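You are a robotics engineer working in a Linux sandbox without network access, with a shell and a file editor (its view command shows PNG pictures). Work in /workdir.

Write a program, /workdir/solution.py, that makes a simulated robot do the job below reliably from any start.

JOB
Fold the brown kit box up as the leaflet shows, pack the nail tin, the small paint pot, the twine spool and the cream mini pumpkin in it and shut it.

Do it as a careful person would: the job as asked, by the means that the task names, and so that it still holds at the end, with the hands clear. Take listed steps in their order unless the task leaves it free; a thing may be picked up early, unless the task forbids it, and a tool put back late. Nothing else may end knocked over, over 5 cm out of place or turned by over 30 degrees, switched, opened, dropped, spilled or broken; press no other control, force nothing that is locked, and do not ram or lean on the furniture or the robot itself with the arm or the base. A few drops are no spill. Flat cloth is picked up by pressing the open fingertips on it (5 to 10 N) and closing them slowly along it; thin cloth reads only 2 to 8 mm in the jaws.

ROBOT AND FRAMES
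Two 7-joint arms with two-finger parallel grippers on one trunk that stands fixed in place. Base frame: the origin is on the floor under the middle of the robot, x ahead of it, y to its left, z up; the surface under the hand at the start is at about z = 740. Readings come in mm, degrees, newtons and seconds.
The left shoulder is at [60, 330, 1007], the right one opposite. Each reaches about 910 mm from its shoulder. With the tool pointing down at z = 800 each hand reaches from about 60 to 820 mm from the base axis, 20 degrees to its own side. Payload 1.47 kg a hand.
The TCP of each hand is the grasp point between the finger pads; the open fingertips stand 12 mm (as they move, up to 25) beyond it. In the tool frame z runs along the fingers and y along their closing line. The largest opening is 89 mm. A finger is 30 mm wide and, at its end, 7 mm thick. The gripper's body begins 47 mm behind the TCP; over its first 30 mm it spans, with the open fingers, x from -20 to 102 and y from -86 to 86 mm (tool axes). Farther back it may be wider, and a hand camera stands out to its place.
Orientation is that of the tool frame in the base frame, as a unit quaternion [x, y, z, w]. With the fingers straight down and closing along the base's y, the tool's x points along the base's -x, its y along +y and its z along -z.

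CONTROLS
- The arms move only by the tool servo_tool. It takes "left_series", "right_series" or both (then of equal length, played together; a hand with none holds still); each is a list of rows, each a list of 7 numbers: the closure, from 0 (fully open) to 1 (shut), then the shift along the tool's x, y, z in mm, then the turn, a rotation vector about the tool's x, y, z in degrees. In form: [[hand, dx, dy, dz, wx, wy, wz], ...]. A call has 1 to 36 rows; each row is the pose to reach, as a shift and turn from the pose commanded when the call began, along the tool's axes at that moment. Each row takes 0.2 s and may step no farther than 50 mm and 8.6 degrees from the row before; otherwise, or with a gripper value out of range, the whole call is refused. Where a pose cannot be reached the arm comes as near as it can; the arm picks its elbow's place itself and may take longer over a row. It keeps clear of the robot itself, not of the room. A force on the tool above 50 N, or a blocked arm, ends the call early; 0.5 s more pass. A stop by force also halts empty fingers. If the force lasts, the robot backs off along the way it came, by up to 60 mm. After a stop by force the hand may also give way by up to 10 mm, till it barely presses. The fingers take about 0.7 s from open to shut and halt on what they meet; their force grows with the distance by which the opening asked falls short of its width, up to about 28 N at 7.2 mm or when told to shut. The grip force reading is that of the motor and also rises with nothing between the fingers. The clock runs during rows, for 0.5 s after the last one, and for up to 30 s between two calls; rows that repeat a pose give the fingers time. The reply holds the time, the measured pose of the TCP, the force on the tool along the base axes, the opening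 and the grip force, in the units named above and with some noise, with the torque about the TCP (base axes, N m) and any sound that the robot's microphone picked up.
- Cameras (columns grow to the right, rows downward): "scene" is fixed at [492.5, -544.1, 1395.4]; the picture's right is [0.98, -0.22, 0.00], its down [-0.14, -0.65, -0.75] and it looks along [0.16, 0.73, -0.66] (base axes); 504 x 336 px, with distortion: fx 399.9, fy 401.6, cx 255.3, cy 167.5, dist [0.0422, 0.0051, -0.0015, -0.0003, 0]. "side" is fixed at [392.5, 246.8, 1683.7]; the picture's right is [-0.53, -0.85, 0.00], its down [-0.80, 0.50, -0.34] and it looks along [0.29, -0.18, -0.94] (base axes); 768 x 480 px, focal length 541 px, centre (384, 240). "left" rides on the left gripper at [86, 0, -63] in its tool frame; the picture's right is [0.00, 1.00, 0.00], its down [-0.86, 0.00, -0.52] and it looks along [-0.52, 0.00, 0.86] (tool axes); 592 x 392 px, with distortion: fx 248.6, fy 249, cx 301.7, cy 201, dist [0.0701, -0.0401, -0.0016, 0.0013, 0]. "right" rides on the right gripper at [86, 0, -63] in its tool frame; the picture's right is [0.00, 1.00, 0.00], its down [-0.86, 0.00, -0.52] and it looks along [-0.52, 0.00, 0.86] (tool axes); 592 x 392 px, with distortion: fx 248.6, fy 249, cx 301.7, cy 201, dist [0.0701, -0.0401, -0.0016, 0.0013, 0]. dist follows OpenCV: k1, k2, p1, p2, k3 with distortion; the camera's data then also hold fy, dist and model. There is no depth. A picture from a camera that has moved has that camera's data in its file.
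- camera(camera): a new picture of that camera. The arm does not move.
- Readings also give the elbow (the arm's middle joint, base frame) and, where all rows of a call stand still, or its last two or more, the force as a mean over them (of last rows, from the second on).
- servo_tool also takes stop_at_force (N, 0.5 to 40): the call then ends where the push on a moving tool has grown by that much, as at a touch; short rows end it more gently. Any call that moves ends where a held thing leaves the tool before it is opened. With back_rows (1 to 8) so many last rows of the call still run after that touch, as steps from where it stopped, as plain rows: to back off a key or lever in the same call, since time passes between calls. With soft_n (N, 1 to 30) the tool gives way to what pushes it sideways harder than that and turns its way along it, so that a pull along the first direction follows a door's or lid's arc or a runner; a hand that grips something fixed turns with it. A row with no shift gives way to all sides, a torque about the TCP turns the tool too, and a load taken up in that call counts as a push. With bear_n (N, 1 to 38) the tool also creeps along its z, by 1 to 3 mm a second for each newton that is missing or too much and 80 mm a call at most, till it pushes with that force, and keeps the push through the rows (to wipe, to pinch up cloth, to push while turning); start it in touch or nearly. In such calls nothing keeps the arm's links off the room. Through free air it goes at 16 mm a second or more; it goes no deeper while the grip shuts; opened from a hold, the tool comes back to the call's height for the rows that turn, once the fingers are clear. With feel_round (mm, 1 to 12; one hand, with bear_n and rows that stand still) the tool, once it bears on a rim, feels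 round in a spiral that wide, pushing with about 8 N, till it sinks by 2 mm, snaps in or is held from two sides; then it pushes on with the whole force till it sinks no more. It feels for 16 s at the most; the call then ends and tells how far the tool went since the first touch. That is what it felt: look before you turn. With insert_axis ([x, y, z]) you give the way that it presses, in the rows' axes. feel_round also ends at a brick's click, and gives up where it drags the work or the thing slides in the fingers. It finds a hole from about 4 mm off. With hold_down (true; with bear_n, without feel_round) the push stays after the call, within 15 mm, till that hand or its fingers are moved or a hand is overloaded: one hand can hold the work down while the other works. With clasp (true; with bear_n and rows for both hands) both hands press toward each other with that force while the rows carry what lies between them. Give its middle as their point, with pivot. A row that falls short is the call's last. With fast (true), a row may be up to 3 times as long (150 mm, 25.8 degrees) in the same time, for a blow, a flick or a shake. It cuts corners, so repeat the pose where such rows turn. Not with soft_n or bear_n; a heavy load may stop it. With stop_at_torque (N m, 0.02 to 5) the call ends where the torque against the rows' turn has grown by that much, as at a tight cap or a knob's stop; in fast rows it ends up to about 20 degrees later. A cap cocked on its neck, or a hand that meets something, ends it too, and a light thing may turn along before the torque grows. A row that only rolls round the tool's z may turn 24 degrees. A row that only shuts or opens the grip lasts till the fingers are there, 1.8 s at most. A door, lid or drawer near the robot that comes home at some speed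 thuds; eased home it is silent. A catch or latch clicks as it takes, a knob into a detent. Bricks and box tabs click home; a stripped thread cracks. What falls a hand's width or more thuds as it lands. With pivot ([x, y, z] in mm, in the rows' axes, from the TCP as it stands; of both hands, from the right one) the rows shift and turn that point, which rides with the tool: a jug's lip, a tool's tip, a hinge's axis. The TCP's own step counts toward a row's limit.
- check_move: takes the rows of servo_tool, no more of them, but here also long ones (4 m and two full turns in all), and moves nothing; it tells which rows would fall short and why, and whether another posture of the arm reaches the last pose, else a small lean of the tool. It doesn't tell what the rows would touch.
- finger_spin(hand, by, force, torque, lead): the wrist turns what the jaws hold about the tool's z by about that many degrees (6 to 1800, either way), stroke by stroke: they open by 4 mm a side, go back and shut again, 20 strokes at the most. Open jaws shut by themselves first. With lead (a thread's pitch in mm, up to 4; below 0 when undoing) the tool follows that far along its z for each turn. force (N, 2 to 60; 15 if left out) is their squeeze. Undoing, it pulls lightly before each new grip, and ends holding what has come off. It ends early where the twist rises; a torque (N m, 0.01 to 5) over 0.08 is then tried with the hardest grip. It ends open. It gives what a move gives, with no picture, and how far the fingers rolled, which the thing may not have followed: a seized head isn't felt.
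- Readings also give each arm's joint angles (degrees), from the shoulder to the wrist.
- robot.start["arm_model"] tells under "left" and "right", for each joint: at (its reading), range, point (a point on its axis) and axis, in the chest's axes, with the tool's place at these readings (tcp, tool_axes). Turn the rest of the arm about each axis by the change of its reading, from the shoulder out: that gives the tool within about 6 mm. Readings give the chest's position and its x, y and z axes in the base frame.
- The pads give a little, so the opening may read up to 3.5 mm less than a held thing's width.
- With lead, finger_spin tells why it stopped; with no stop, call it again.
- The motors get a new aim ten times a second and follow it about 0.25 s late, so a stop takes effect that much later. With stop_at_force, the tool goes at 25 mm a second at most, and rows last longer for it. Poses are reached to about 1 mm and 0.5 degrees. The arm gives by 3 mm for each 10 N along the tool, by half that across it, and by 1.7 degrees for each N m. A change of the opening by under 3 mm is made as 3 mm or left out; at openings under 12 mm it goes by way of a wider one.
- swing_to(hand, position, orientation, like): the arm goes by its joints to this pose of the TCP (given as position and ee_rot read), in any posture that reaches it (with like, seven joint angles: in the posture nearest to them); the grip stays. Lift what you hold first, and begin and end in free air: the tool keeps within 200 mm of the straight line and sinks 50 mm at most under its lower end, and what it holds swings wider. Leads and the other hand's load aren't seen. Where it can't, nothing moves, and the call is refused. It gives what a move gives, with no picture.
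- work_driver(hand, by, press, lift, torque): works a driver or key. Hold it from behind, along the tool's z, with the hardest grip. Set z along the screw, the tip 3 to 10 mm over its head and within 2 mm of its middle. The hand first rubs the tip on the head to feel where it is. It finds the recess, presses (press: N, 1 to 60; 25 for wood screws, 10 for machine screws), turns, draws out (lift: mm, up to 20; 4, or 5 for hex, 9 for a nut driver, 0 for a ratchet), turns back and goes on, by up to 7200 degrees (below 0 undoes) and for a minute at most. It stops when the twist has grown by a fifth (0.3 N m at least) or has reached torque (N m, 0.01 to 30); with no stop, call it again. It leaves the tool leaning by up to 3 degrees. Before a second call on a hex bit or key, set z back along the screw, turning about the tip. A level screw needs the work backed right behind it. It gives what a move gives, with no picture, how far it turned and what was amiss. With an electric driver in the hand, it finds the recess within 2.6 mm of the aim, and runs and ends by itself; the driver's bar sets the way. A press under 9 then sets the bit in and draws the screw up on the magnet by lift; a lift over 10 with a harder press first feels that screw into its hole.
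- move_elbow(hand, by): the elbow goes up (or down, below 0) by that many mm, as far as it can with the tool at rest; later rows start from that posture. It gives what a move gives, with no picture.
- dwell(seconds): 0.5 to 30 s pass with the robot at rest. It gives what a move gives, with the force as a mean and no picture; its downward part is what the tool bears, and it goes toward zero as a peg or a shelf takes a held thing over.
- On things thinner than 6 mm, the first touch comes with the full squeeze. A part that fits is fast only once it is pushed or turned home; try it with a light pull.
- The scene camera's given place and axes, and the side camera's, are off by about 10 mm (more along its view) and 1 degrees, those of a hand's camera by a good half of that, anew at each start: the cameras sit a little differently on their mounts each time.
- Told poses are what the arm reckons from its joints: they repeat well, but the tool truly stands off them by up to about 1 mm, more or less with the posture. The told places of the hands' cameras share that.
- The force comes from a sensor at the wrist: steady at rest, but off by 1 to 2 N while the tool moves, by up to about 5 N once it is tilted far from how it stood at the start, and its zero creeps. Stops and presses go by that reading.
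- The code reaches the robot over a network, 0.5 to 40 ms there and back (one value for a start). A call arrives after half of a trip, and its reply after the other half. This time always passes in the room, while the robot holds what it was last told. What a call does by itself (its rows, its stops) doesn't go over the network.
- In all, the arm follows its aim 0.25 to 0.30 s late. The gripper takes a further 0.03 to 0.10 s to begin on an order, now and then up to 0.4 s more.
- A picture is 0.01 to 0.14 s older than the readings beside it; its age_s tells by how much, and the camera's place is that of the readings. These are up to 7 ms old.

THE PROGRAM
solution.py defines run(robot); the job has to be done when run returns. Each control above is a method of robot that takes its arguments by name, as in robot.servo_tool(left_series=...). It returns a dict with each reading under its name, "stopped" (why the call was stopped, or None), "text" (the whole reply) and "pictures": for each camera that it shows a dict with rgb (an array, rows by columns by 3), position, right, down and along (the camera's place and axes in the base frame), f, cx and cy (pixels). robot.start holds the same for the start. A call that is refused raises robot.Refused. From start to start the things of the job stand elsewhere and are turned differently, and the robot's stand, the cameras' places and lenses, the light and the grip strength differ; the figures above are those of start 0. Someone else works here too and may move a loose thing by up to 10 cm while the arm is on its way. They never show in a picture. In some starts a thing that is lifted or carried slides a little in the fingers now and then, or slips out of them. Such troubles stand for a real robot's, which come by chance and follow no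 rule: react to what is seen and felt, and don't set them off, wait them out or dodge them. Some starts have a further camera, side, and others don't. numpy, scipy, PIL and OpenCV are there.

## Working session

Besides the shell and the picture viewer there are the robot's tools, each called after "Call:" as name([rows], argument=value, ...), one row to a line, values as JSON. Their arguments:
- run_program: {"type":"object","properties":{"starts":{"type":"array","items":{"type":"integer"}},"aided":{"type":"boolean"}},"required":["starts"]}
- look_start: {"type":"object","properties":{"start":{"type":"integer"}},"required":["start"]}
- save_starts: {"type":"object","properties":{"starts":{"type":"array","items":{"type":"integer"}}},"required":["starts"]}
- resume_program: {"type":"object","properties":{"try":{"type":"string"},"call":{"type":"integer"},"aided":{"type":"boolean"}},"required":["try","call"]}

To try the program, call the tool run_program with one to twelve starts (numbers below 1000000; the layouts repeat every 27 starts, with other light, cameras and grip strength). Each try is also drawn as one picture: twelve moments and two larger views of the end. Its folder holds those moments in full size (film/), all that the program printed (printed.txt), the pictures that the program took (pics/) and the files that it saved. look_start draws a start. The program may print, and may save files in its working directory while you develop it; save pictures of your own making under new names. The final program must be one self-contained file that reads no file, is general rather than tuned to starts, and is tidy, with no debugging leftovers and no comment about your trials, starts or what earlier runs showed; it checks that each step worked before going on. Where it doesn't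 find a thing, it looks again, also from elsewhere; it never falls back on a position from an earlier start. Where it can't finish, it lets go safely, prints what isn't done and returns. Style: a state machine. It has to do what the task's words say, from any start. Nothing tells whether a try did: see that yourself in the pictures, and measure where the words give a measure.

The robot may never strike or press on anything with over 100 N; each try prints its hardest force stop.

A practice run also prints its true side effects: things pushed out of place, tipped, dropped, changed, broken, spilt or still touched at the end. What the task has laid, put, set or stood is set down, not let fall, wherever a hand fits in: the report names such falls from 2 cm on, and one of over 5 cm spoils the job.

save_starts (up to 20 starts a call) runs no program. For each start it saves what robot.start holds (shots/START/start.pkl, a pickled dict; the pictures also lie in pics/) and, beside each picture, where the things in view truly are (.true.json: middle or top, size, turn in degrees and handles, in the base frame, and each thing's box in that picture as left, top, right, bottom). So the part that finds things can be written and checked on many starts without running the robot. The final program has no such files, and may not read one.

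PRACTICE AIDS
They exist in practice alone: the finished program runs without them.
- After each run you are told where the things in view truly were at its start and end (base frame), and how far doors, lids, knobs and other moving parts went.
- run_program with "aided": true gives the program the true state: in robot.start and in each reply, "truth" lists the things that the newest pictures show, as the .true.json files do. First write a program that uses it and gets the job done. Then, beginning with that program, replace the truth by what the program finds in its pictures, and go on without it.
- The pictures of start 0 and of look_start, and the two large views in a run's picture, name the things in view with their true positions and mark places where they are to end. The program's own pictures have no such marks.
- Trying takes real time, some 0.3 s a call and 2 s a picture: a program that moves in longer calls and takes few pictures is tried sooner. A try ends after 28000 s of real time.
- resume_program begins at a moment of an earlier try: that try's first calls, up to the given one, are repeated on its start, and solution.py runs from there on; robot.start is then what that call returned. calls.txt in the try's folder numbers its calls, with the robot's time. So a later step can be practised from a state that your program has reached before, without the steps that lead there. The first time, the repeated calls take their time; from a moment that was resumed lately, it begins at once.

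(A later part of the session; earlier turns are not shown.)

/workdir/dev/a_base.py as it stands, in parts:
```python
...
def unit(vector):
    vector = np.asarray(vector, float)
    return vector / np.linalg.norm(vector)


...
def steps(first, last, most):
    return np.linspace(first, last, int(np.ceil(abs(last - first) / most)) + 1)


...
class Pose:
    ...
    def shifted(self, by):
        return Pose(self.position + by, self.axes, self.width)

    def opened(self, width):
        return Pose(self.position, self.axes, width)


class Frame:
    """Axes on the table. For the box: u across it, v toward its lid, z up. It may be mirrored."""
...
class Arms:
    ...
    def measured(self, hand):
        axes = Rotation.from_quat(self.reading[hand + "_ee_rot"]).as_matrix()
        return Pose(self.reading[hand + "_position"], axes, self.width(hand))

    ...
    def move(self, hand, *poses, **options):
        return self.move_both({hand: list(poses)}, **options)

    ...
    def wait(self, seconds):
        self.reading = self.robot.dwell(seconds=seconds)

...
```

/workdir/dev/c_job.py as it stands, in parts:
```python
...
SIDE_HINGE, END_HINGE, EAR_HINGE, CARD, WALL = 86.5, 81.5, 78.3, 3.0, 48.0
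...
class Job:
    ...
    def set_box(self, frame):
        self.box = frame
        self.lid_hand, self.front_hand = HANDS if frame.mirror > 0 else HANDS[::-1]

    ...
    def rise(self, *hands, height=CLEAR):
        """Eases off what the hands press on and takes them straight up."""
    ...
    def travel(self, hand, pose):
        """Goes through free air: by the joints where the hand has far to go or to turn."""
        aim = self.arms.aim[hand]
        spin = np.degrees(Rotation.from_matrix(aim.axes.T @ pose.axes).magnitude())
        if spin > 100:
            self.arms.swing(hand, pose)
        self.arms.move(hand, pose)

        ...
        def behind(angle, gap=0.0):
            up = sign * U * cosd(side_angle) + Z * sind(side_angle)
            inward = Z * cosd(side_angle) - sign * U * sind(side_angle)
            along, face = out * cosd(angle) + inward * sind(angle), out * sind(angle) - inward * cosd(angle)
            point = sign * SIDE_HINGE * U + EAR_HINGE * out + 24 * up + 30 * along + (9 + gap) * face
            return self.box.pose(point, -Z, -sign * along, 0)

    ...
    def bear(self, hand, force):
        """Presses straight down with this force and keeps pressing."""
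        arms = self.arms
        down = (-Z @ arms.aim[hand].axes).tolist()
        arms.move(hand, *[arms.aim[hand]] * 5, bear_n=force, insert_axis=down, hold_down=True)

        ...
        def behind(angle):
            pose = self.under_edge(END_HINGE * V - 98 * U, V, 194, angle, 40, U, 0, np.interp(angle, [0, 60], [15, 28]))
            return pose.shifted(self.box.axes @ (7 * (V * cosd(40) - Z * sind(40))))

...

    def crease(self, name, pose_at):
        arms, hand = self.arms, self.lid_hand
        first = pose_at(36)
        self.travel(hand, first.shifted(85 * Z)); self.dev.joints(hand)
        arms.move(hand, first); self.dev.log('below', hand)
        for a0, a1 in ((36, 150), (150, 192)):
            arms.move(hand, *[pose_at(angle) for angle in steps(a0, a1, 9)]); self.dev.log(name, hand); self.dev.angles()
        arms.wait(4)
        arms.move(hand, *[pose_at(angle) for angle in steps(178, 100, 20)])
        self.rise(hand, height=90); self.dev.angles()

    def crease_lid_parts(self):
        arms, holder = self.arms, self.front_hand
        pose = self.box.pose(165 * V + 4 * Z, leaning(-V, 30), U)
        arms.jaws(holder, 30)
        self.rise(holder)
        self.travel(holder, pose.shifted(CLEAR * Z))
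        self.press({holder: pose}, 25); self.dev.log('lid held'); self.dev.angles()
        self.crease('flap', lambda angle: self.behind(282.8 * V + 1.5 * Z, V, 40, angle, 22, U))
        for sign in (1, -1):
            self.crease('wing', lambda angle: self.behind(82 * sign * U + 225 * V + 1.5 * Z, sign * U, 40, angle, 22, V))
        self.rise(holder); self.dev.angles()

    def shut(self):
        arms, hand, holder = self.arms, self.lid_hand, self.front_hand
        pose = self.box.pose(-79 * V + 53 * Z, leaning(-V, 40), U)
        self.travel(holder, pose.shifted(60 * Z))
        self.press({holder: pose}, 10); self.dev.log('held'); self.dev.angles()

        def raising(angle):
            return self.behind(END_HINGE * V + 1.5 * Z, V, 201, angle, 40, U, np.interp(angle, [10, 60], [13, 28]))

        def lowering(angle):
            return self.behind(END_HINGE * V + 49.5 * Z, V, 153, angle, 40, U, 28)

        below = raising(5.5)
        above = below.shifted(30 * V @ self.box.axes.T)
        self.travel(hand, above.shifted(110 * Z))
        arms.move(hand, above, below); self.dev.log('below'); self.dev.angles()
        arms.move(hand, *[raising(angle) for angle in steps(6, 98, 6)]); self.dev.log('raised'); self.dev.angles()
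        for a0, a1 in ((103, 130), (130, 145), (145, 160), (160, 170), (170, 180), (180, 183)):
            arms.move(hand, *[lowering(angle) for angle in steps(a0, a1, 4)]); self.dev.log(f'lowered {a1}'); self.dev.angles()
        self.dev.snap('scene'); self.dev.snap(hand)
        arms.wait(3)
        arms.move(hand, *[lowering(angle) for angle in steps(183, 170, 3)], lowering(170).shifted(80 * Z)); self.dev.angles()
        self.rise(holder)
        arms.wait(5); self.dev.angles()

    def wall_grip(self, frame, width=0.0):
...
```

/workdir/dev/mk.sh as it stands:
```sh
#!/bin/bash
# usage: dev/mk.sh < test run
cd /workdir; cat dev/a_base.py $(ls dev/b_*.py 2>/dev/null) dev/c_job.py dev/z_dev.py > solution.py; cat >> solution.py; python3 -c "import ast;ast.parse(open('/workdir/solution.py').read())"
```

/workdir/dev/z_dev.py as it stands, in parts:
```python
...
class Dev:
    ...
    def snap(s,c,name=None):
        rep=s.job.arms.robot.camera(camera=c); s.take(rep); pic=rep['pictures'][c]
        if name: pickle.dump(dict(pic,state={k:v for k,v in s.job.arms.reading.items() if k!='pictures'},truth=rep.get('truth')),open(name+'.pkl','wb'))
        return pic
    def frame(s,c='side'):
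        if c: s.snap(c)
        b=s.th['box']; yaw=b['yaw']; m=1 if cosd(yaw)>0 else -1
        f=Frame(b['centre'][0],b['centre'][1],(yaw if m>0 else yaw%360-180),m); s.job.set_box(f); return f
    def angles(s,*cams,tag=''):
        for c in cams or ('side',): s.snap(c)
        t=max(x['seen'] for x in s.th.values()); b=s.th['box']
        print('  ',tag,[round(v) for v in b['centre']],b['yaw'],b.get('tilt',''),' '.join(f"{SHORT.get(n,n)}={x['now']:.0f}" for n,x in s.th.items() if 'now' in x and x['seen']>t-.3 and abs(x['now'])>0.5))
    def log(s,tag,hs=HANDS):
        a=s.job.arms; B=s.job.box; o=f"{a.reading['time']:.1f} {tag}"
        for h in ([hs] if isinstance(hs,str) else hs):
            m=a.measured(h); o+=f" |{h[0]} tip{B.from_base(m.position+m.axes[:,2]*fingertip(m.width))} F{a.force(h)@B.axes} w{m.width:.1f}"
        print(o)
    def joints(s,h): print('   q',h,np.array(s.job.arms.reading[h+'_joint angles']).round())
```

View /workdir/pics/a.png

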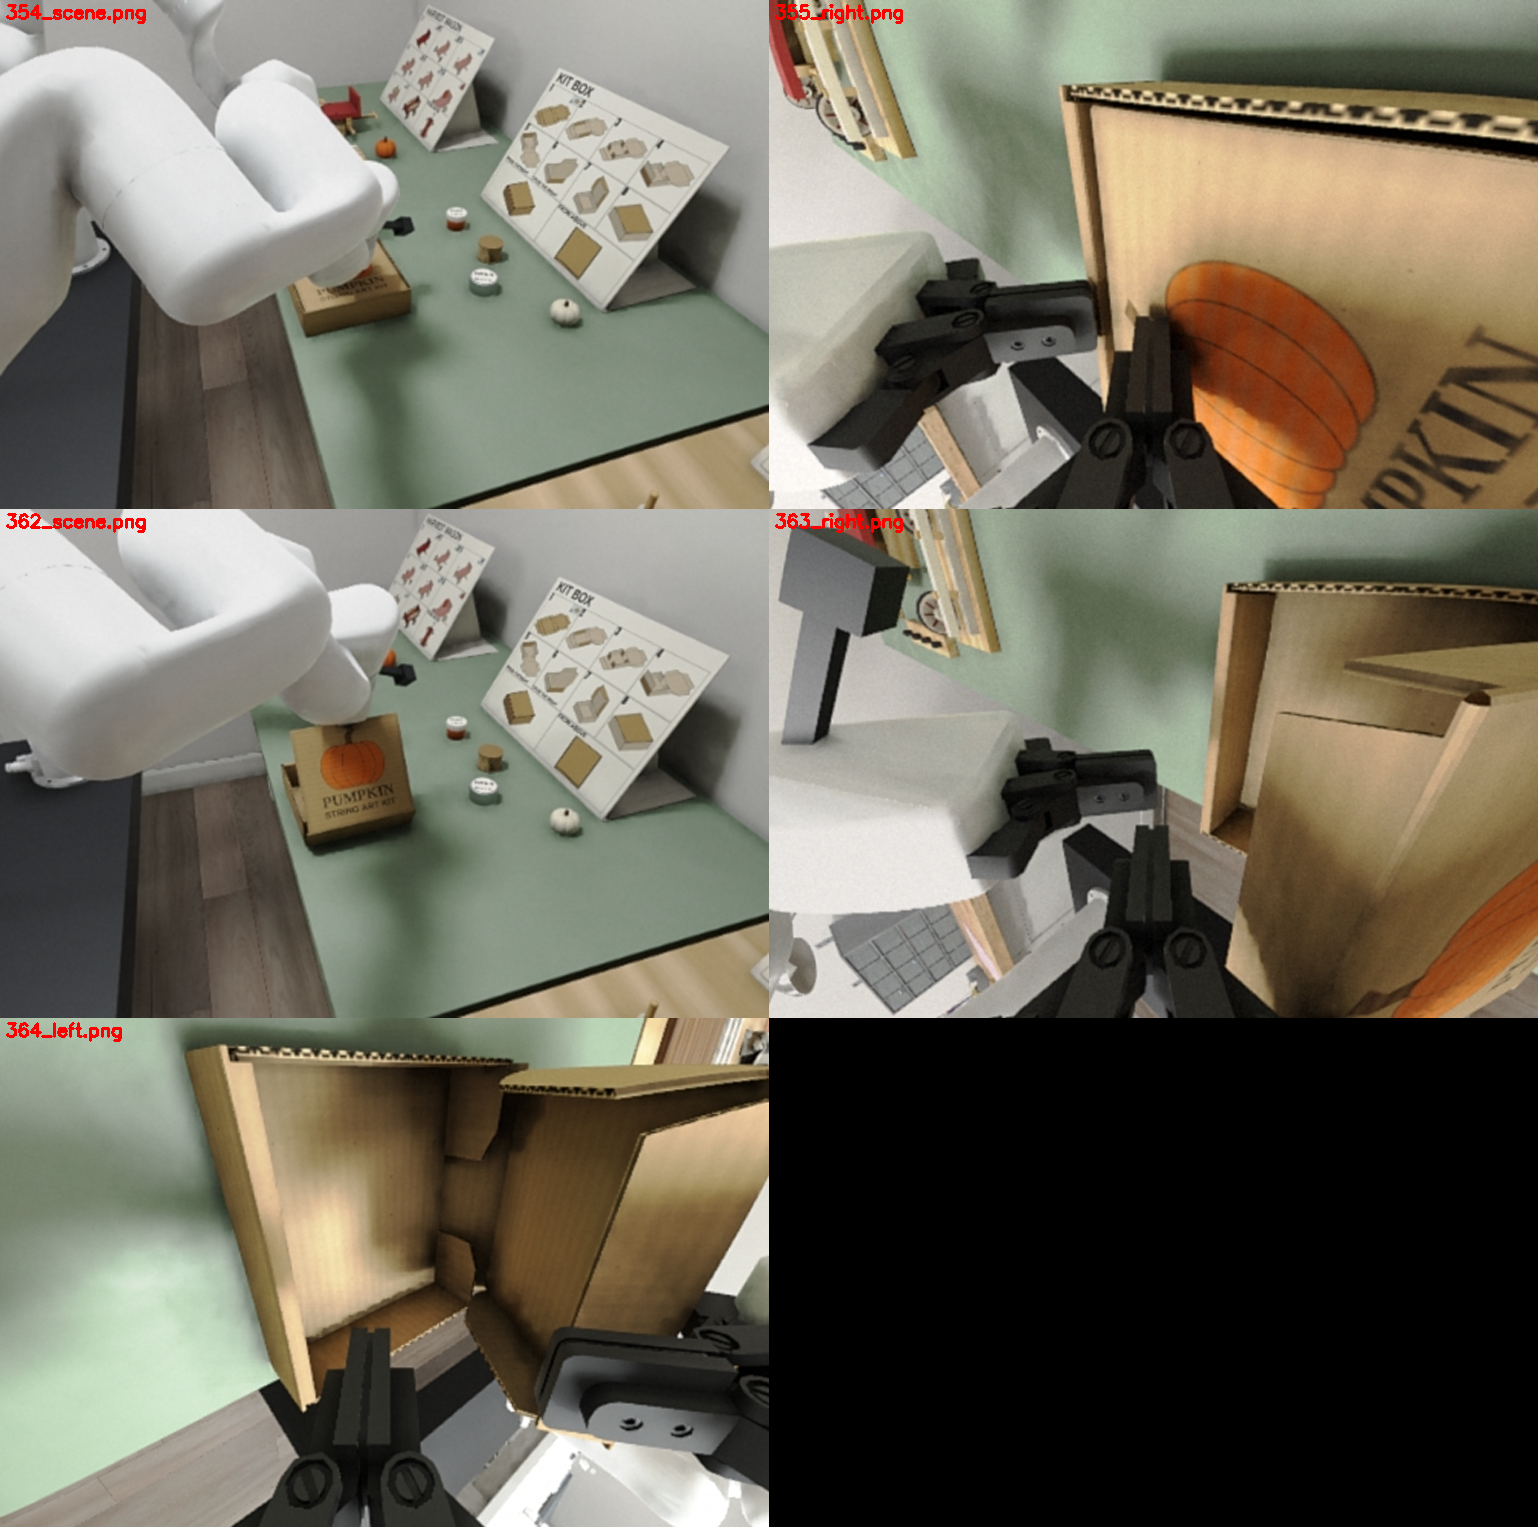

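```bash
cd /workdir; dev/mk.sh <<'EOF'
def run(robot):
    j=Job(robot); d=Dev(j); d.frame(); a=j.arms
    h=j.front_hand; l=j.lid_hand
    for f in (5,12,25):
        j.bear(l,f); d.log(f'bear {f}'); d.angles('side',h)
    a.aim[l]=a.measured(l).opened(0)
    a.move(l,a.aim[l].shifted(10*Z)); d.log('up'); d.angles('side',h)
    a.move(l,a.aim[l].shifted(20*Z)); d.log('up'); d.angles('side',h)
EOF
```

```text
(no output)
```

Call:
resume_program(try="046_start15", call=300, aided=true)

```text
start 15: the program ran to its end; ended at 430 s after 16 calls; force stops 0; side effects: kit box roll is still touched; kit box lid is still touched; picture: runs/047_start15/film.png
truly, at the start (base frame, mm): brown kit box middle [544.0, 51.0, 741.0], turned 169.0 degrees; nail tin middle [733.0, 9.0, 753.0], turned -32.0 degrees; brown kit box inside top [544.0, 50.0, 743.0], turned 169.0 degrees; small paint pot middle [772.0, 210.0, 757.0], turned -19.0 degrees; twine spool middle [787.0, 92.0, 757.0], turned 103.0 degrees; cream mini pumpkin middle [818.0, -106.0, 758.0], turned 15.0 degrees; brown kit box right front ear middle [455.0, 177.0, 741.0], turned to -0.0 degrees (shut 90.0, open 0.0); brown kit box right lid wing middle [407.0, -136.0, 741.0], turned to 0.0 degrees (shut 90.0, open 0.0); brown kit box inner wall middle [574.0, 209.0, 741.0], turned to 0.0 degrees (shut 90.0, open 0.0); brown kit box lid middle [506.0, -151.0, 741.0], turned to 0.0 degrees (shut 90.0, open 0.0); brown kit box wall top middle [569.0, 182.0, 741.0], turned to -0.0 degrees (shut 90.0, open 0.0); brown kit box front wall middle [564.0, 155.0, 741.0], turned to -0.0 degrees (shut 90.0, open 0.0); brown kit box right back ear middle [416.0, -32.0, 741.0], turned to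 0.0 degrees (shut 90.0, open 0.0); brown kit box back wall middle [525.0, -53.0, 741.0], turned to -0.0 degrees (shut 90.0, open 0.0); brown kit box lid flap middle [488.0, -246.0, 741.0], turned to 0.0 degrees (shut 90.0, open 0.0); brown kit box right side middle [435.0, 72.0, 741.0], turned to 0.0 degrees (shut 90.0, open 0.0)
truly, at the end (base frame, mm): brown kit box middle [504.0, 66.0, 741.0], turned -178.0 degrees; nail tin middle [733.0, 9.0, 753.0], turned -32.0 degrees; small paint pot middle [772.0, 210.0, 757.0], turned -19.0 degrees; twine spool middle [787.0, 92.0, 757.0], turned 103.0 degrees; cream mini pumpkin middle [818.0, -106.0, 758.0], turned 15.0 degrees; brown kit box wall top middle [502.0, 144.0, 790.0], turned to 81.7 degrees (shut 90.0, open 0.0); brown kit box lid flap middle [502.0, 134.0, 784.0], turned to 100.2 degrees (shut 90.0, open 0.0); brown kit box lid middle [504.0, 59.0, 796.0], turned to 86.2 degrees (shut 90.0, open 0.0); brown kit box front wall middle [502.0, 148.0, 766.0], turned to 89.5 degrees (shut 90.0, open 0.0); brown kit box inner wall middle [502.0, 141.0, 767.0], turned to 97.3 degrees (shut 90.0, open 0.0); brown kit box left front ear middle [559.0, 146.0, 766.0], turned to 89.6 degrees (shut 90.0, open 0.0); brown kit box left lid wing middle [583.0, 66.0, 778.0], turned to 100.0 degrees (shut 90.0, open 0.0); brown kit box left side middle [591.0, 68.0, 766.0], turned to 89.9 degrees (shut 90.0, open 0.0); brown kit box right side middle [418.0, 64.0, 766.0], turned to 89.7 degrees (shut 90.0, open 0.0); brown kit box back wall middle [506.0, -16.0, 766.0], turned to 88.7 degrees (shut 90.0, open 0.0); brown kit box left back ear middle [566.0, -7.0, 766.0], turned to 97.7 degrees (shut 90.0, open 0.0)
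truly, parts that move: brown kit box right front ear turns from 90 (shut) to 0 (open) degrees: -0 at the start, -0 to -0 on the way, -0 at the end; brown kit box right lid wing turns from 90 (shut) to 0 (open) degrees: 0 at the start, 0 to 100.2 on the way, 100 at the end; brown kit box inner wall turns from 90 (shut) to 0 (open) degrees: 0 at the start, 0 to 97.3 on the way, 97.3 at the end; brown kit box lid turns from 90 (shut) to 0 (open) degrees: 0 at the start, -0.5 to 92.1 on the way, 86.2 at the end; brown kit box wall top turns from 90 (shut) to 0 (open) degrees: -0 at the start, -0 to 81.7 on the way, 81.7 at the end; brown kit box front wall turns from 90 (shut) to 0 (open) degrees: -0 at the start, -0 to 89.5 on the way, 89.5 at the end; brown kit box right back ear turns from 90 (shut) to 0 (open) degrees: 0 at the start, 0 to 94.1 on the way, 94.1 at the end; brown kit box back wall turns from 90 (shut) to 0 (open) degrees: -0 at the start, -0 to 90.8 on the way, 88.7 at the end
425.1 bear 5 |l tip[ -1.1 -77.2  54.1] F[ 0.7 -0.4  8.2] w0.0 |r tip[ -0.5 -44.   47.8] F[-0.3 -1.3  4.9] w0.0
    [504, 66, 741] -179.0 0 top=82 lid=92 front=90 inner=97 flap=100 wL=100 wR=100 sL=90 sR=90 back=91 beL=98 feL=90
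426.8 bear 12 |l tip[ -1.1 -77.2  54.1] F[ 0.9 -0.3  7.9] w0.0 |r tip[ -0.4 -44.   47.7] F[-2.6  1.3 12. ] w0.0
    [504, 66, 741] -179.0 0 top=82 lid=92 front=90 inner=97 flap=100 wL=100 wR=100 sL=90 sR=90 back=91 feL=90
428.4 bear 25 |l tip[ -1.1 -77.2  54.2] F[ 1.3 -0.4  7.4] w0.0 |r tip[ -0.4 -44.1  47.5] F[-6.8  6.3 24.9] w0.0
    [504, 66, 741] -179.0 0 top=82 lid=92 front=90 inner=97 flap=101 wL=100 wR=100 sL=90 sR=90 back=91 feL=90
429.2 up |l tip[ -1.1 -77.2  54.1] F[ 0.6 -0.4  8.1] w0.0 |r tip[ -0.4 -44.1  47.7] F[-1.  -0.3  6.9] w0.0
    [504, 66, 741] -179.0 0 top=82 lid=92 front=90 inner=97 flap=101 wL=100 wR=100 sL=90 sR=90 back=91 feL=90
430.0 up |l tip[ -1.1 -77.3  54. ] F[ 0.5 -0.4  8.3] w0.0 |r tip[ -0.7 -43.8  64.4] F[ 0.4 -1.7  0.1] w0.0
    [504, 66, 741] -178.0 0 top=82 lid=86 front=90 inner=97 flap=100 wL=100 wR=100 sL=90 sR=90 back=89 feL=90
```

```bash
cd /workdir; grep -n "348.8\|347\.\|349\." runs/045_start15/calls.txt; python3 - <<'EOF'
s=open('dev/c_job.py').read()
a=s.index('    def crease(self'); b=s.index('    def crease_lid_parts(self')
s=s[:a]+'''    def crease(self, name, pose_at, fold=192):
        arms, hand = self.arms, self.lid_hand
        first = pose_at(36)
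        beside = first.shifted(-18 * unit(first.axes[:, 2] * [1, 1, 0]))
        self.travel(hand, beside.shifted(85 * Z)); self.dev.joints(hand)
        arms.move(hand, beside, pace=25)
        arms.move(hand, *[pose_at(angle) for angle in steps(36, fold, 9)]); self.dev.log(name, hand); self.dev.angles()
        arms.wait(4)
        arms.move(hand, *[pose_at(angle) for angle in steps(fold, 90, 20)])
        self.rise(hand, height=90); self.dev.angles()

'''+s[b:]
open('dev/c_job.py','w').write(s)
EOF
dev/mk.sh <<'EOF'
def run(robot):
    j=Job(robot); d=Dev(j); d.frame(); a=j.arms
    h=j.front_hand; l=j.lid_hand
    j.set_box(Frame(500.5,62.5,0,-1))
    j.crease('flap', lambda angle: j.behind(282.8 * V + 1.5 * Z, V, 40, angle, 22, U),173)
    for sign in (1, -1):
        j.crease('wing', lambda angle: j.behind(82 * sign * U + 225 * V + 1.5 * Z, sign * U, 40, angle, 18, V),163)
    j.rise(h); d.angles(); d.frame()
    j.shut()
    d.snap('scene'); d.angles(l,h)
EOF
```

```text
242:242 347.3 s servo_tool
244:244 348.8 s servo_tool
246:246 349.6 s servo_tool
```

Call:
resume_program(try="045_start15", call=244, aided=true)

```text
start 15: the program crashed; ended at 403 s after 36 calls; force stops 0; side effects: none; picture: runs/048_start15/film.png
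truly, at the start (base frame, mm): brown kit box middle [544.0, 51.0, 741.0], turned 169.0 degrees; nail tin middle [733.0, 9.0, 753.0], turned -32.0 degrees; brown kit box inside top [544.0, 50.0, 743.0], turned 169.0 degrees; small paint pot middle [772.0, 210.0, 757.0], turned -19.0 degrees; twine spool middle [787.0, 92.0, 757.0], turned 103.0 degrees; cream mini pumpkin middle [818.0, -106.0, 758.0], turned 15.0 degrees; brown kit box right front ear middle [455.0, 177.0, 741.0], turned to -0.0 degrees (shut 90.0, open 0.0); brown kit box right lid wing middle [407.0, -136.0, 741.0], turned to 0.0 degrees (shut 90.0, open 0.0); brown kit box inner wall middle [574.0, 209.0, 741.0], turned to 0.0 degrees (shut 90.0, open 0.0); brown kit box lid middle [506.0, -151.0, 741.0], turned to 0.0 degrees (shut 90.0, open 0.0); brown kit box wall top middle [569.0, 182.0, 741.0], turned to -0.0 degrees (shut 90.0, open 0.0); brown kit box front wall middle [564.0, 155.0, 741.0], turned to -0.0 degrees (shut 90.0, open 0.0); brown kit box right back ear middle [416.0, -32.0, 741.0], turned to 0.0 degrees (shut 90.0, open 0.0); brown kit box back wall middle [525.0, -53.0, 741.0], turned to -0.0 degrees (shut 90.0, open 0.0); brown kit box lid flap middle [488.0, -246.0, 741.0], turned to 0.0 degrees (shut 90.0, open 0.0); brown kit box right side middle [435.0, 72.0, 741.0], turned to 0.0 degrees (shut 90.0, open 0.0)
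truly, at the end (base frame, mm): brown kit box middle [501.0, 47.0, 741.0], turned 179.0 degrees; nail tin middle [733.0, 9.0, 753.0], turned -32.0 degrees; brown kit box inside top [501.0, 46.0, 743.0], turned 179.0 degrees; small paint pot middle [772.0, 210.0, 757.0], turned -19.0 degrees; twine spool middle [787.0, 92.0, 757.0], turned 103.0 degrees; cream mini pumpkin middle [818.0, -106.0, 758.0], turned 15.0 degrees; brown kit box front wall middle [502.0, 129.0, 766.0], turned to 89.5 degrees (shut 90.0, open 0.0); brown kit box inner wall middle [502.0, 122.0, 767.0], turned to 97.5 degrees (shut 90.0, open 0.0); brown kit box wall top middle [502.0, 126.0, 790.0], turned to 81.6 degrees (shut 90.0, open 0.0); brown kit box left front ear middle [560.0, 125.0, 766.0], turned to 89.6 degrees (shut 90.0, open 0.0); brown kit box right lid wing middle [418.0, -157.0, 778.0], turned to 93.6 degrees (shut 90.0, open 0.0); brown kit box lid flap middle [498.0, -229.0, 789.0], turned to 95.7 degrees (shut 90.0, open 0.0); brown kit box lid middle [499.0, -158.0, 759.0], turned to -0.9 degrees (shut 90.0, open 0.0); brown kit box right side middle [414.0, 48.0, 766.0], turned to 88.9 degrees (shut 90.0, open 0.0); brown kit box left side middle [588.0, 46.0, 766.0], turned to 89.4 degrees (shut 90.0, open 0.0); brown kit box right back ear middle [440.0, -28.0, 766.0], turned to 94.0 degrees (shut 90.0, open 0.0)
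truly, parts that move: brown kit box right front ear turns from 90 (shut) to 0 (open) degrees: -0 at the start, -0 to -0 on the way, -0 at the end; brown kit box right lid wing turns from 90 (shut) to 0 (open) degrees: 0 at the start, 0 to 161.2 on the way, 93.6 at the end; brown kit box inner wall turns from 90 (shut) to 0 (open) degrees: 0 at the start, 0 to 97.5 on the way, 97.5 at the end; brown kit box lid turns from 90 (shut) to 0 (open) degrees: 0 at the start, -2.5 to 0.4 on the way, -0.9 at the end; brown kit box wall top turns from 90 (shut) to 0 (open) degrees: -0 at the start, -0 to 83.6 on the way, 81.6 at the end; brown kit box front wall turns from 90 (shut) to 0 (open) degrees: -0 at the start, -0 to 89.6 on the way, 89.5 at the end; brown kit box right back ear turns from 90 (shut) to 0 (open) degrees: 0 at the start, 0 to 94.3 on the way, 94 at the end; brown kit box back wall turns from 90 (shut) to 0 (open) degrees: -0 at the start, -0 to 32.7 on the way, 8.4 at the end
   q right [-23.   6.  21. 132.  28.  47. -22.]
355.2 flap |r tip[  0.8 256.    9.9] F[0.8 0.9 3. ] w0.0
    [501, 62, 752] 180.0 7 back=7 beR=94 beL=98 wR=52 wL=52 flap=164 sR=89 sL=89 inner=97
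    [501, 62, 752] 180.0 7 back=7 beR=94 beL=98 wR=52 wL=52 flap=96 sR=89 sL=89 inner=97
   q right [ 11.  51.   6.  57.   0.  89. 105.]
372.5 wing |r tip[ 58.8 224.3  14.6] F[-0.4  1.1  4.3] w0.0
    [501, 62, 752] 180.0 7 back=7 beR=94 beL=98 wR=52 wL=153 flap=96 sR=89 sL=89 inner=97
    [501, 62, 752] 180.0 7 back=7 beR=94 beL=98 wR=52 wL=88 flap=96 sR=89 sL=89 inner=97
   q right [ 18. -24.  16. 165.  -8.  23. 131.]
387.0 wing |r tip[-56.2 224.2  11.9] F[-2.6  0.4  2.8] w0.0
    [501, 62, 752] 180.0 7 back=7 beR=94 beL=98 wR=161 wL=88 flap=96 sR=89 sL=89 inner=97
    [501, 62, 752] 180.0 7 back=7 beR=94 beL=98 wR=94 wL=88 flap=96 sR=89 sL=89 inner=97
    [501, 63, 741] 180.0 0 back=8 beR=94 beL=98 wR=94 wL=88 flap=96 sR=89 sL=89 top=82
Traceback (most recent call last):
  File "solution.py", line 586, in run
    j.shut()
    ~~~~~~^^
  File "solution.py", line 515, in shut
    self.press({holder: pose}, 10); self.dev.log('held'); self.dev.angles()
    ~~~~~~~~~~^^^^^^^^^^^^^^^^^^^^
  File "solution.py", line 213, in press
    raise Trouble("nothing under the fingers to press on")
<run_path>.Trouble: nothing under the fingers to press on
```

```bash
cd /workdir; tail -12 runs/048_start15/calls.txt; sed -i 's/pose = self.box.pose(-79 \* V + 53 \* Z, leaning(-V, 40), U)/pose = self.box.pose(-75.5 * V + 54 * Z, leaning(-V, 40), U)/' dev/c_job.py; python3 - <<'EOF'
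s=open('/workdir/dev/c_job.py').read()
s=s.replace("for a0, a1 in ((103, 130), (130, 145), (145, 160), (160, 170), (170, 180), (180, 183)):","for a0, a1 in ((103, 145), (145, 170), (170, 185)):")
s=s.replace("""        self.dev.snap('scene'); self.dev.snap(hand)
        arms.wait(3)
        arms.move(hand, *[lowering(angle) for angle in steps(183, 170, 3)], lowering(170).shifted(80 * Z)); self.dev.angles()
        self.rise(holder)
        arms.wait(5); self.dev.angles()
""","""        self.bear(hand, 15); self.dev.log('borne'); self.dev.angles()
        arms.move(hand, arms.aim[hand].shifted(15 * Z), arms.aim[hand].shifted(35 * Z)); self.dev.log('up'); self.dev.angles()
""")
open('/workdir/dev/c_job.py','w').write(s)
EOF
dev/mk.sh <<'EOF'
def run(robot):
    j=Job(robot); d=Dev(j); d.frame(); a=j.arms
    h=j.front_hand; l=j.lid_hand
    j.shut()
EOF
```

```text
269 394.5 s servo_tool
270 394.5 s camera
271 396.3 s servo_tool
272 396.3 s camera
273 396.3 s camera
274 398.1 s servo_tool
275 399.1 s servo_tool
276 400.0 s servo_tool
277 400.8 s servo_tool
278 401.5 s servo_tool
279 402.3 s servo_tool
280 403.1 s servo_tool
```

Call:
resume_program(try="048_start15", call=271, aided=true)

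```text
start 15: the program ran to its end; ended at 423 s after 23 calls; force stops 0; side effects: kit box roll is still touched; kit box lid is still touched; kit box flap is still touched; picture: runs/049_start15/film.png
truly, at the start (base frame, mm): brown kit box middle [544.0, 51.0, 741.0], turned 169.0 degrees; nail tin middle [733.0, 9.0, 753.0], turned -32.0 degrees; brown kit box inside top [544.0, 50.0, 743.0], turned 169.0 degrees; small paint pot middle [772.0, 210.0, 757.0], turned -19.0 degrees; twine spool middle [787.0, 92.0, 757.0], turned 103.0 degrees; cream mini pumpkin middle [818.0, -106.0, 758.0], turned 15.0 degrees; brown kit box right front ear middle [455.0, 177.0, 741.0], turned to -0.0 degrees (shut 90.0, open 0.0); brown kit box right lid wing middle [407.0, -136.0, 741.0], turned to 0.0 degrees (shut 90.0, open 0.0); brown kit box inner wall middle [574.0, 209.0, 741.0], turned to 0.0 degrees (shut 90.0, open 0.0); brown kit box lid middle [506.0, -151.0, 741.0], turned to 0.0 degrees (shut 90.0, open 0.0); brown kit box wall top middle [569.0, 182.0, 741.0], turned to -0.0 degrees (shut 90.0, open 0.0); brown kit box front wall middle [564.0, 155.0, 741.0], turned to -0.0 degrees (shut 90.0, open 0.0); brown kit box right back ear middle [416.0, -32.0, 741.0], turned to 0.0 degrees (shut 90.0, open 0.0); brown kit box back wall middle [525.0, -53.0, 741.0], turned to -0.0 degrees (shut 90.0, open 0.0); brown kit box lid flap middle [488.0, -246.0, 741.0], turned to 0.0 degrees (shut 90.0, open 0.0); brown kit box right side middle [435.0, 72.0, 741.0], turned to 0.0 degrees (shut 90.0, open 0.0)
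truly, at the end (base frame, mm): brown kit box middle [504.0, 66.0, 741.0], turned -180.0 degrees; nail tin middle [733.0, 9.0, 753.0], turned -32.0 degrees; small paint pot middle [772.0, 210.0, 757.0], turned -19.0 degrees; twine spool middle [787.0, 92.0, 757.0], turned 103.0 degrees; cream mini pumpkin middle [818.0, -106.0, 758.0], turned 15.0 degrees; brown kit box wall top middle [504.0, 143.0, 790.0], turned to 83.3 degrees (shut 90.0, open 0.0); brown kit box lid flap middle [504.0, 130.0, 820.0], turned to 98.2 degrees (shut 90.0, open 0.0); brown kit box front wall middle [504.0, 147.0, 766.0], turned to 90.5 degrees (shut 90.0, open 0.0); brown kit box inner wall middle [504.0, 140.0, 767.0], turned to 95.8 degrees (shut 90.0, open 0.0); brown kit box lid middle [504.0, 54.0, 815.0], turned to 73.6 degrees (shut 90.0, open 0.0); brown kit box left front ear middle [562.0, 144.0, 766.0], turned to 90.0 degrees (shut 90.0, open 0.0); brown kit box right lid wing middle [424.0, 63.0, 798.0], turned to 93.5 degrees (shut 90.0, open 0.0); brown kit box left lid wing middle [587.0, 64.0, 798.0], turned to 88.0 degrees (shut 90.0, open 0.0); brown kit box right side middle [417.0, 65.0, 766.0], turned to 88.9 degrees (shut 90.0, open 0.0); brown kit box left side middle [591.0, 66.0, 766.0], turned to 89.4 degrees (shut 90.0, open 0.0); brown kit box back wall middle [505.0, -17.0, 766.0], turned to 87.3 degrees (shut 90.0, open 0.0)
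truly, parts that move: brown kit box right front ear turns from 90 (shut) to 0 (open) degrees: -0 at the start, -0 to -0 on the way, -0 at the end; brown kit box right lid wing turns from 90 (shut) to 0 (open) degrees: 0 at the start, 0 to 161.2 on the way, 93.5 at the end; brown kit box inner wall turns from 90 (shut) to 0 (open) degrees: 0 at the start, 0 to 97.3 on the way, 95.8 at the end; brown kit box lid turns from 90 (shut) to 0 (open) degrees: 0 at the start, -0.6 to 81.5 on the way, 73.6 at the end; brown kit box wall top turns from 90 (shut) to 0 (open) degrees: -0 at the start, -0 to 83.3 on the way, 83.3 at the end; brown kit box front wall turns from 90 (shut) to 0 (open) degrees: -0 at the start, -0 to 90.5 on the way, 90.5 at the end; brown kit box right back ear turns from 90 (shut) to 0 (open) degrees: 0 at the start, 0 to 94.2 on the way, 94.1 at the end; brown kit box back wall turns from 90 (shut) to 0 (open) degrees: -0 at the start, -0 to 90.7 on the way, 87.3 at the end
403.1 held |l tip[  0.6 -75.6  54.2] F[-1.2 -1.   9.4] w0.0 |r tip[-90.6 224.8  89.9] F[ 0.3 -0.2  0. ] w0.0
    [501, 63, 741] 180.0 0 wR=94 lid=-1 flap=96 beR=94 sR=89 sL=89 top=82 inner=97 front=90 feL=90
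409.0 below |l tip[  0.6 -75.6  54.2] F[-1.3 -1.   9.2] w0.0 |r tip[ -0.3 280.2   4.6] F[ 0.7 -1.7 -0.3] w0.0
    [501, 63, 741] 180.0 0 wR=94 lid=-1 flap=96 wL=88 sR=89 sL=89 top=82 inner=97 front=90 feL=90
413.0 raised |l tip[  0.6 -76.1  54.2] F[-1.5 -1.5  9.1] w0.0 |r tip[  0.2  65.3 174.7] F[ 1.1 -1.  -0.3] w0.0
    [502, 63, 743] 180.0 1 wR=94 lid=8 back=90 flap=96 wL=88 sR=89 sL=89 top=82 inner=97 front=90 feL=90
416.0 lowered 145 |l tip[  0.7 -75.6  54.2] F[-1.2 -0.9  9.1] w0.0 |r tip[ -0.  -18.6 123.9] F[ 0.9 -0.9  0.2] w0.0
    [502, 63, 742] 180.0 0 wR=94 lid=53 back=91 flap=96 wL=88 sR=89 sL=89 top=82 inner=97 front=90 feL=90
418.2 lowered 170 |l tip[  2.2 -77.4  54. ] F[ 0.  -2.9  9.3] w0.0 |r tip[  0.3 -40.4  79.8] F[ 1.3 -1.8  1.1] w0.0
    [504, 65, 741] -180.0 0 wR=94 lid=76 flap=106 wL=88 sR=89 sL=89 top=82 inner=97 front=90 feL=90
419.8 lowered 185 |l tip[  2.6 -78.4  53. ] F[ 3.5 -3.8  5.2] w0.0 |r tip[  1.1 -41.6  67.8] F[-12.5  11.8  34. ] w0.0
    [504, 66, 741] -180.0 0 wR=94 lid=81 flap=135 wL=88 sR=89 sL=89 top=83 inner=96 front=89 feL=90
421.4 borne |l tip[  2.6 -78.4  53.3] F[ 1.8 -3.8  6.9] w0.0 |r tip[  1.3 -41.2  68.5] F[-3.9  4.2 14.6] w0.0
    [504, 66, 741] -180.0 0 wR=94 lid=82 flap=132 wL=88 sR=89 sL=89 top=83 inner=96 front=89 feL=90
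422.5 up |l tip[  2.5 -77.4  54.1] F[ 0.9 -2.6  8.6] w0.0 |r tip[  0.1 -41.8  94.7] F[ 0.7 -1.2  0.2] w0.0
    [504, 66, 741] -180.0 0 wR=94 lid=74 flap=98 wL=88 sR=89 sL=89 top=83 inner=96 front=90 feL=90
```

```bash
cd /workdir; grep "416.0 s" runs/049_start15/calls.txt; dev/mk.sh <<'EOF'
def run(robot):
    j=Job(robot); d=Dev(j); d.frame(); a=j.arms
    h=j.front_hand; l=j.lid_hand
    j.set_box(Frame(501.5,63,0,-1))
    def lowering(angle):
        return j.behind(END_HINGE * V + 49.5 * Z, V, 153, angle, 40, U, 28)
    a.move(l,*[lowering(x) for x in steps(145,158,4)])
    a.move(h,a.aim[h].shifted(10*Z),a.aim[h].shifted(j.box.axes@(-40*V+10*Z))); d.angles()
    for a0,a1 in ((158,168),(168,174),(174,184)):
        a.move(l,*[lowering(x) for x in steps(a0,a1,3)]); d.log('low',l); d.angles()
    j.bear(l, 20); d.log('borne'); d.angles()
    a.move(l, a.aim[l].shifted(15 * Z), a.aim[l].shifted(35 * Z)); d.log('up'); d.angles()
EOF
```

```text
285 416.0 s servo_tool
286 416.0 s camera
```

Call:
resume_program(try="049_start15", call=285, aided=true)

```text
start 15: the program ran to its end; ended at 426 s after 14 calls; force stops 0; side effects: kit box lid is still touched; picture: runs/050_start15/film.png
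truly, at the start (base frame, mm): brown kit box middle [544.0, 51.0, 741.0], turned 169.0 degrees; nail tin middle [733.0, 9.0, 753.0], turned -32.0 degrees; brown kit box inside top [544.0, 50.0, 743.0], turned 169.0 degrees; small paint pot middle [772.0, 210.0, 757.0], turned -19.0 degrees; twine spool middle [787.0, 92.0, 757.0], turned 103.0 degrees; cream mini pumpkin middle [818.0, -106.0, 758.0], turned 15.0 degrees; brown kit box right front ear middle [455.0, 177.0, 741.0], turned to -0.0 degrees (shut 90.0, open 0.0); brown kit box right lid wing middle [407.0, -136.0, 741.0], turned to 0.0 degrees (shut 90.0, open 0.0); brown kit box inner wall middle [574.0, 209.0, 741.0], turned to 0.0 degrees (shut 90.0, open 0.0); brown kit box lid middle [506.0, -151.0, 741.0], turned to 0.0 degrees (shut 90.0, open 0.0); brown kit box wall top middle [569.0, 182.0, 741.0], turned to -0.0 degrees (shut 90.0, open 0.0); brown kit box front wall middle [564.0, 155.0, 741.0], turned to -0.0 degrees (shut 90.0, open 0.0); brown kit box right back ear middle [416.0, -32.0, 741.0], turned to 0.0 degrees (shut 90.0, open 0.0); brown kit box back wall middle [525.0, -53.0, 741.0], turned to -0.0 degrees (shut 90.0, open 0.0); brown kit box lid flap middle [488.0, -246.0, 741.0], turned to 0.0 degrees (shut 90.0, open 0.0); brown kit box right side middle [435.0, 72.0, 741.0], turned to 0.0 degrees (shut 90.0, open 0.0)
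truly, at the end (base frame, mm): brown kit box middle [503.0, 79.0, 741.0], turned 180.0 degrees; nail tin middle [733.0, 9.0, 753.0], turned -32.0 degrees; small paint pot middle [772.0, 210.0, 757.0], turned -19.0 degrees; twine spool middle [787.0, 92.0, 757.0], turned 103.0 degrees; cream mini pumpkin middle [818.0, -106.0, 758.0], turned 15.0 degrees; brown kit box wall top middle [503.0, 158.0, 789.0], turned to 93.6 degrees (shut 90.0, open 0.0); brown kit box lid middle [503.0, 64.0, 820.0], turned to 70.4 degrees (shut 90.0, open 0.0); brown kit box lid flap middle [503.0, 142.0, 833.0], turned to 90.4 degrees (shut 90.0, open 0.0); brown kit box front wall middle [503.0, 161.0, 766.0], turned to 89.4 degrees (shut 90.0, open 0.0); brown kit box inner wall middle [503.0, 154.0, 765.0], turned to 85.5 degrees (shut 90.0, open 0.0); brown kit box left front ear middle [561.0, 158.0, 766.0], turned to 89.6 degrees (shut 90.0, open 0.0); brown kit box right lid wing middle [422.0, 75.0, 805.0], turned to 93.5 degrees (shut 90.0, open 0.0); brown kit box left lid wing middle [586.0, 74.0, 805.0], turned to 88.0 degrees (shut 90.0, open 0.0); brown kit box right side middle [416.0, 80.0, 766.0], turned to 89.7 degrees (shut 90.0, open 0.0); brown kit box left side middle [590.0, 79.0, 766.0], turned to 89.7 degrees (shut 90.0, open 0.0); brown kit box back wall middle [503.0, -4.0, 766.0], turned to 85.8 degrees (shut 90.0, open 0.0)
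truly, parts that move: brown kit box right front ear turns from 90 (shut) to 0 (open) degrees: -0 at the start, -0 to -0 on the way, -0 at the end; brown kit box right lid wing turns from 90 (shut) to 0 (open) degrees: 0 at the start, 0 to 93.6 on the way, 93.5 at the end; brown kit box inner wall turns from 90 (shut) to 0 (open) degrees: 0 at the start, 0 to 97.3 on the way, 85.5 at the end; brown kit box lid turns from 90 (shut) to 0 (open) degrees: 0 at the start, -0.6 to 78.1 on the way, 70.4 at the end; brown kit box wall top turns from 90 (shut) to 0 (open) degrees: -0 at the start, -0 to 95 on the way, 93.6 at the end; brown kit box front wall turns from 90 (shut) to 0 (open) degrees: -0 at the start, -0 to 89.8 on the way, 89.4 at the end; brown kit box right back ear turns from 90 (shut) to 0 (open) degrees: 0 at the start, 0 to 94.1 on the way, 89.3 at the end; brown kit box back wall turns from 90 (shut) to 0 (open) degrees: -0 at the start, -0 to 90.7 on the way, 85.8 at the end
    [502, 63, 741] 180.0 0 top=82 front=90 inner=97 lid=66 flap=96 wR=94 wL=88 sR=89 sL=89 back=91 beL=98
420.3 low |r tip[  0.7 -40.1  83.7] F[-0.4 -0.9  4.4] w0.0
    [503, 66, 741] 180.0 0 top=82 front=90 inner=97 lid=74 flap=96 wR=94 wL=88 sR=89 sL=89 back=91 beL=98
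421.5 low |r tip[  2.4 -42.6  82.4] F[-4.7  3.9 20.3] w0.0
    [505, 68, 741] 180.0 0 top=82 front=89 inner=97 lid=74 flap=96 wR=94 wL=88 sR=89 sL=89 back=91 beL=98
423.1 low |r tip[  6.  -46.7  81. ] F[-7.9  7.4 44.8] w0.0
    [508, 72, 741] 180.0 0 top=95 front=90 inner=86 lid=75 flap=96 wR=94 wL=88 sR=90 sL=90 back=91 beL=98
424.7 borne |l tip[  -2.3 -115.3   59.1] F[-0.9 -0.5  0. ] w0.0 |r tip[  6.1 -44.2  80.8] F[-0.1  2.3 19.9] w0.0
    [508, 72, 741] 180.0 0 top=95 front=89 inner=86 lid=78 flap=92 wR=94 wL=88 sR=90 sL=90 back=88 beL=98
425.8 up |l tip[  -2.4 -115.1   59. ] F[-0.9 -0.5  0. ] w0.0 |r tip[ -0.1 -42.8 100.6] F[ 0.7 -1.4  0.2] w0.0
    [503, 79, 741] 180.0 0 top=94 front=89 inner=86 lid=70 flap=90 wR=94 wL=88 sR=90 sL=90 back=86 beR=89
```

```bash
cd /workdir; grep "418.2 s" runs/049_start15/calls.txt; dev/mk.sh <<'EOF'
def run(robot):
    j=Job(robot); d=Dev(j); d.frame(); a=j.arms
    h=j.front_hand; l=j.lid_hand
    j.set_box(Frame(503,64,0,-1))
    def lowering(angle):
        return j.behind(END_HINGE * V + 49.5 * Z, V, 153, angle, 40, U, 28)
    a.move(l,*[lowering(x) for x in steps(170,173,4)]); d.angles()
    a.move(h,a.aim[h].shifted(j.box.axes@(-2*V+7*Z)),a.aim[h].shifted(j.box.axes@(-40*V+30*Z))); d.angles()
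    for a0,a1 in ((173,178),(178,185)):
        a.move(l,*[lowering(x) for x in steps(a0,a1,3)],stop_at_force=12); d.log('low',l); d.angles()
    j.bear(l, 20); d.log('borne'); d.angles()
    a.move(l, a.aim[l].shifted(15 * Z), a.aim[l].shifted(35 * Z)); d.log('up'); d.angles()
EOF
```

```text
287 418.2 s servo_tool
288 418.2 s camera
```

Call:
resume_program(try="049_start15", call=287, aided=true)

```text
start 15: the program ran to its end; ended at 426 s after 13 calls; force stops 0; side effects: kit box lid is still touched; picture: runs/051_start15/film.png
truly, at the start (base frame, mm): brown kit box middle [544.0, 51.0, 741.0], turned 169.0 degrees; nail tin middle [733.0, 9.0, 753.0], turned -32.0 degrees; brown kit box inside top [544.0, 50.0, 743.0], turned 169.0 degrees; small paint pot middle [772.0, 210.0, 757.0], turned -19.0 degrees; twine spool middle [787.0, 92.0, 757.0], turned 103.0 degrees; cream mini pumpkin middle [818.0, -106.0, 758.0], turned 15.0 degrees; brown kit box right front ear middle [455.0, 177.0, 741.0], turned to -0.0 degrees (shut 90.0, open 0.0); brown kit box right lid wing middle [407.0, -136.0, 741.0], turned to 0.0 degrees (shut 90.0, open 0.0); brown kit box inner wall middle [574.0, 209.0, 741.0], turned to 0.0 degrees (shut 90.0, open 0.0); brown kit box lid middle [506.0, -151.0, 741.0], turned to 0.0 degrees (shut 90.0, open 0.0); brown kit box wall top middle [569.0, 182.0, 741.0], turned to -0.0 degrees (shut 90.0, open 0.0); brown kit box front wall middle [564.0, 155.0, 741.0], turned to -0.0 degrees (shut 90.0, open 0.0); brown kit box right back ear middle [416.0, -32.0, 741.0], turned to 0.0 degrees (shut 90.0, open 0.0); brown kit box back wall middle [525.0, -53.0, 741.0], turned to -0.0 degrees (shut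 90.0, open 0.0); brown kit box lid flap middle [488.0, -246.0, 741.0], turned to 0.0 degrees (shut 90.0, open 0.0); brown kit box right side middle [435.0, 72.0, 741.0], turned to 0.0 degrees (shut 90.0, open 0.0)
truly, at the end (base frame, mm): brown kit box middle [503.0, 66.0, 742.0], turned -179.0 degrees; nail tin middle [733.0, 9.0, 753.0], turned -32.0 degrees; brown kit box inside top [503.0, 64.0, 743.0], turned -179.0 degrees; small paint pot middle [772.0, 210.0, 757.0], turned -19.0 degrees; twine spool middle [787.0, 92.0, 757.0], turned 103.0 degrees; cream mini pumpkin middle [818.0, -106.0, 758.0], turned 15.0 degrees; brown kit box lid middle [503.0, 59.0, 800.0], turned to 84.4 degrees (shut 90.0, open 0.0); brown kit box lid flap middle [502.0, 135.0, 790.0], turned to 95.1 degrees (shut 90.0, open 0.0); brown kit box wall top middle [502.0, 145.0, 790.0], turned to 82.0 degrees (shut 90.0, open 0.0); brown kit box inner wall middle [502.0, 141.0, 767.0], turned to 97.0 degrees (shut 90.0, open 0.0); brown kit box front wall middle [502.0, 148.0, 766.0], turned to 89.5 degrees (shut 90.0, open 0.0); brown kit box left lid wing middle [585.0, 65.0, 782.0], turned to 88.0 degrees (shut 90.0, open 0.0); brown kit box right lid wing middle [422.0, 64.0, 782.0], turned to 93.5 degrees (shut 90.0, open 0.0); brown kit box left front ear middle [559.0, 145.0, 766.0], turned to 89.6 degrees (shut 90.0, open 0.0); brown kit box left side middle [589.0, 67.0, 766.0], turned to 89.8 degrees (shut 90.0, open 0.0); brown kit box right side middle [416.0, 65.0, 766.0], turned to 89.6 degrees (shut 90.0, open 0.0)
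truly, parts that move: brown kit box right front ear turns from 90 (shut) to 0 (open) degrees: -0 at the start, -0 to -0 on the way, -0 at the end; brown kit box right lid wing turns from 90 (shut) to 0 (open) degrees: 0 at the start, 0 to 93.5 on the way, 93.5 at the end; brown kit box inner wall turns from 90 (shut) to 0 (open) degrees: 0 at the start, 0 to 97.3 on the way, 97 at the end; brown kit box lid turns from 90 (shut) to 0 (open) degrees: 0 at the start, 0 to 91.9 on the way, 84.4 at the end; brown kit box wall top turns from 90 (shut) to 0 (open) degrees: -0 at the start, -0 to 82 on the way, 82 at the end; brown kit box front wall turns from 90 (shut) to 0 (open) degrees: -0 at the start, -0 to 90 on the way, 89.5 at the end; brown kit box right back ear turns from 90 (shut) to 0 (open) degrees: 0 at the start, 0 to 0 on the way, 0 at the end; brown kit box back wall turns from 90 (shut) to 0 (open) degrees: -0 at the start, -0 to -0 on the way, -0 at the end
    [504, 65, 741] -180.0 0 flap=113 top=82 lid=82 front=90 inner=97 feL=90 wR=94 wL=88 sR=89 sL=89
    [504, 66, 741] -180.0 0 flap=96 top=82 lid=82 front=89 inner=97 feL=90 wR=94 wL=88 sR=89 sL=89
421.5 low |r tip[  0.1 -42.6  58.1] F[ 0.9 -1.9  0.7] w0.0
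    [504, 66, 741] -180.0 0 flap=96 top=82 lid=87 front=89 inner=97 feL=90 wR=94 wL=88 sR=89 sL=89
422.9 low |r tip[  0.7 -42.6  48. ] F[-0.6 -0.2  6.4] w0.0
    [505, 67, 741] -180.0 0 flap=96 top=82 lid=92 front=90 inner=97 feL=90 wR=94 wL=88 sR=90 sL=90
424.5 borne |l tip[  -3.5 -114.    78.4] F[-1.1 -0.2  0.2] w0.0 |r tip[  1.8 -43.8  47.9] F[-3.6  1.1 19.5] w0.0
    [506, 68, 741] -180.0 0 flap=96 top=82 lid=92 front=90 inner=97 feL=90 wR=94 wL=88 sR=90 sL=90
426.3 up |l tip[  -3.2 -114.1   78.1] F[-1.1 -0.4  0.3] w0.0 |r tip[  0.1 -43.2  69.4] F[ 0.7 -1.5  0.2] w0.0
    [503, 66, 742] -179.0 0 flap=95 top=82 lid=84 front=90 inner=97 feL=90 wR=94 wL=88 sR=90 sL=90
```

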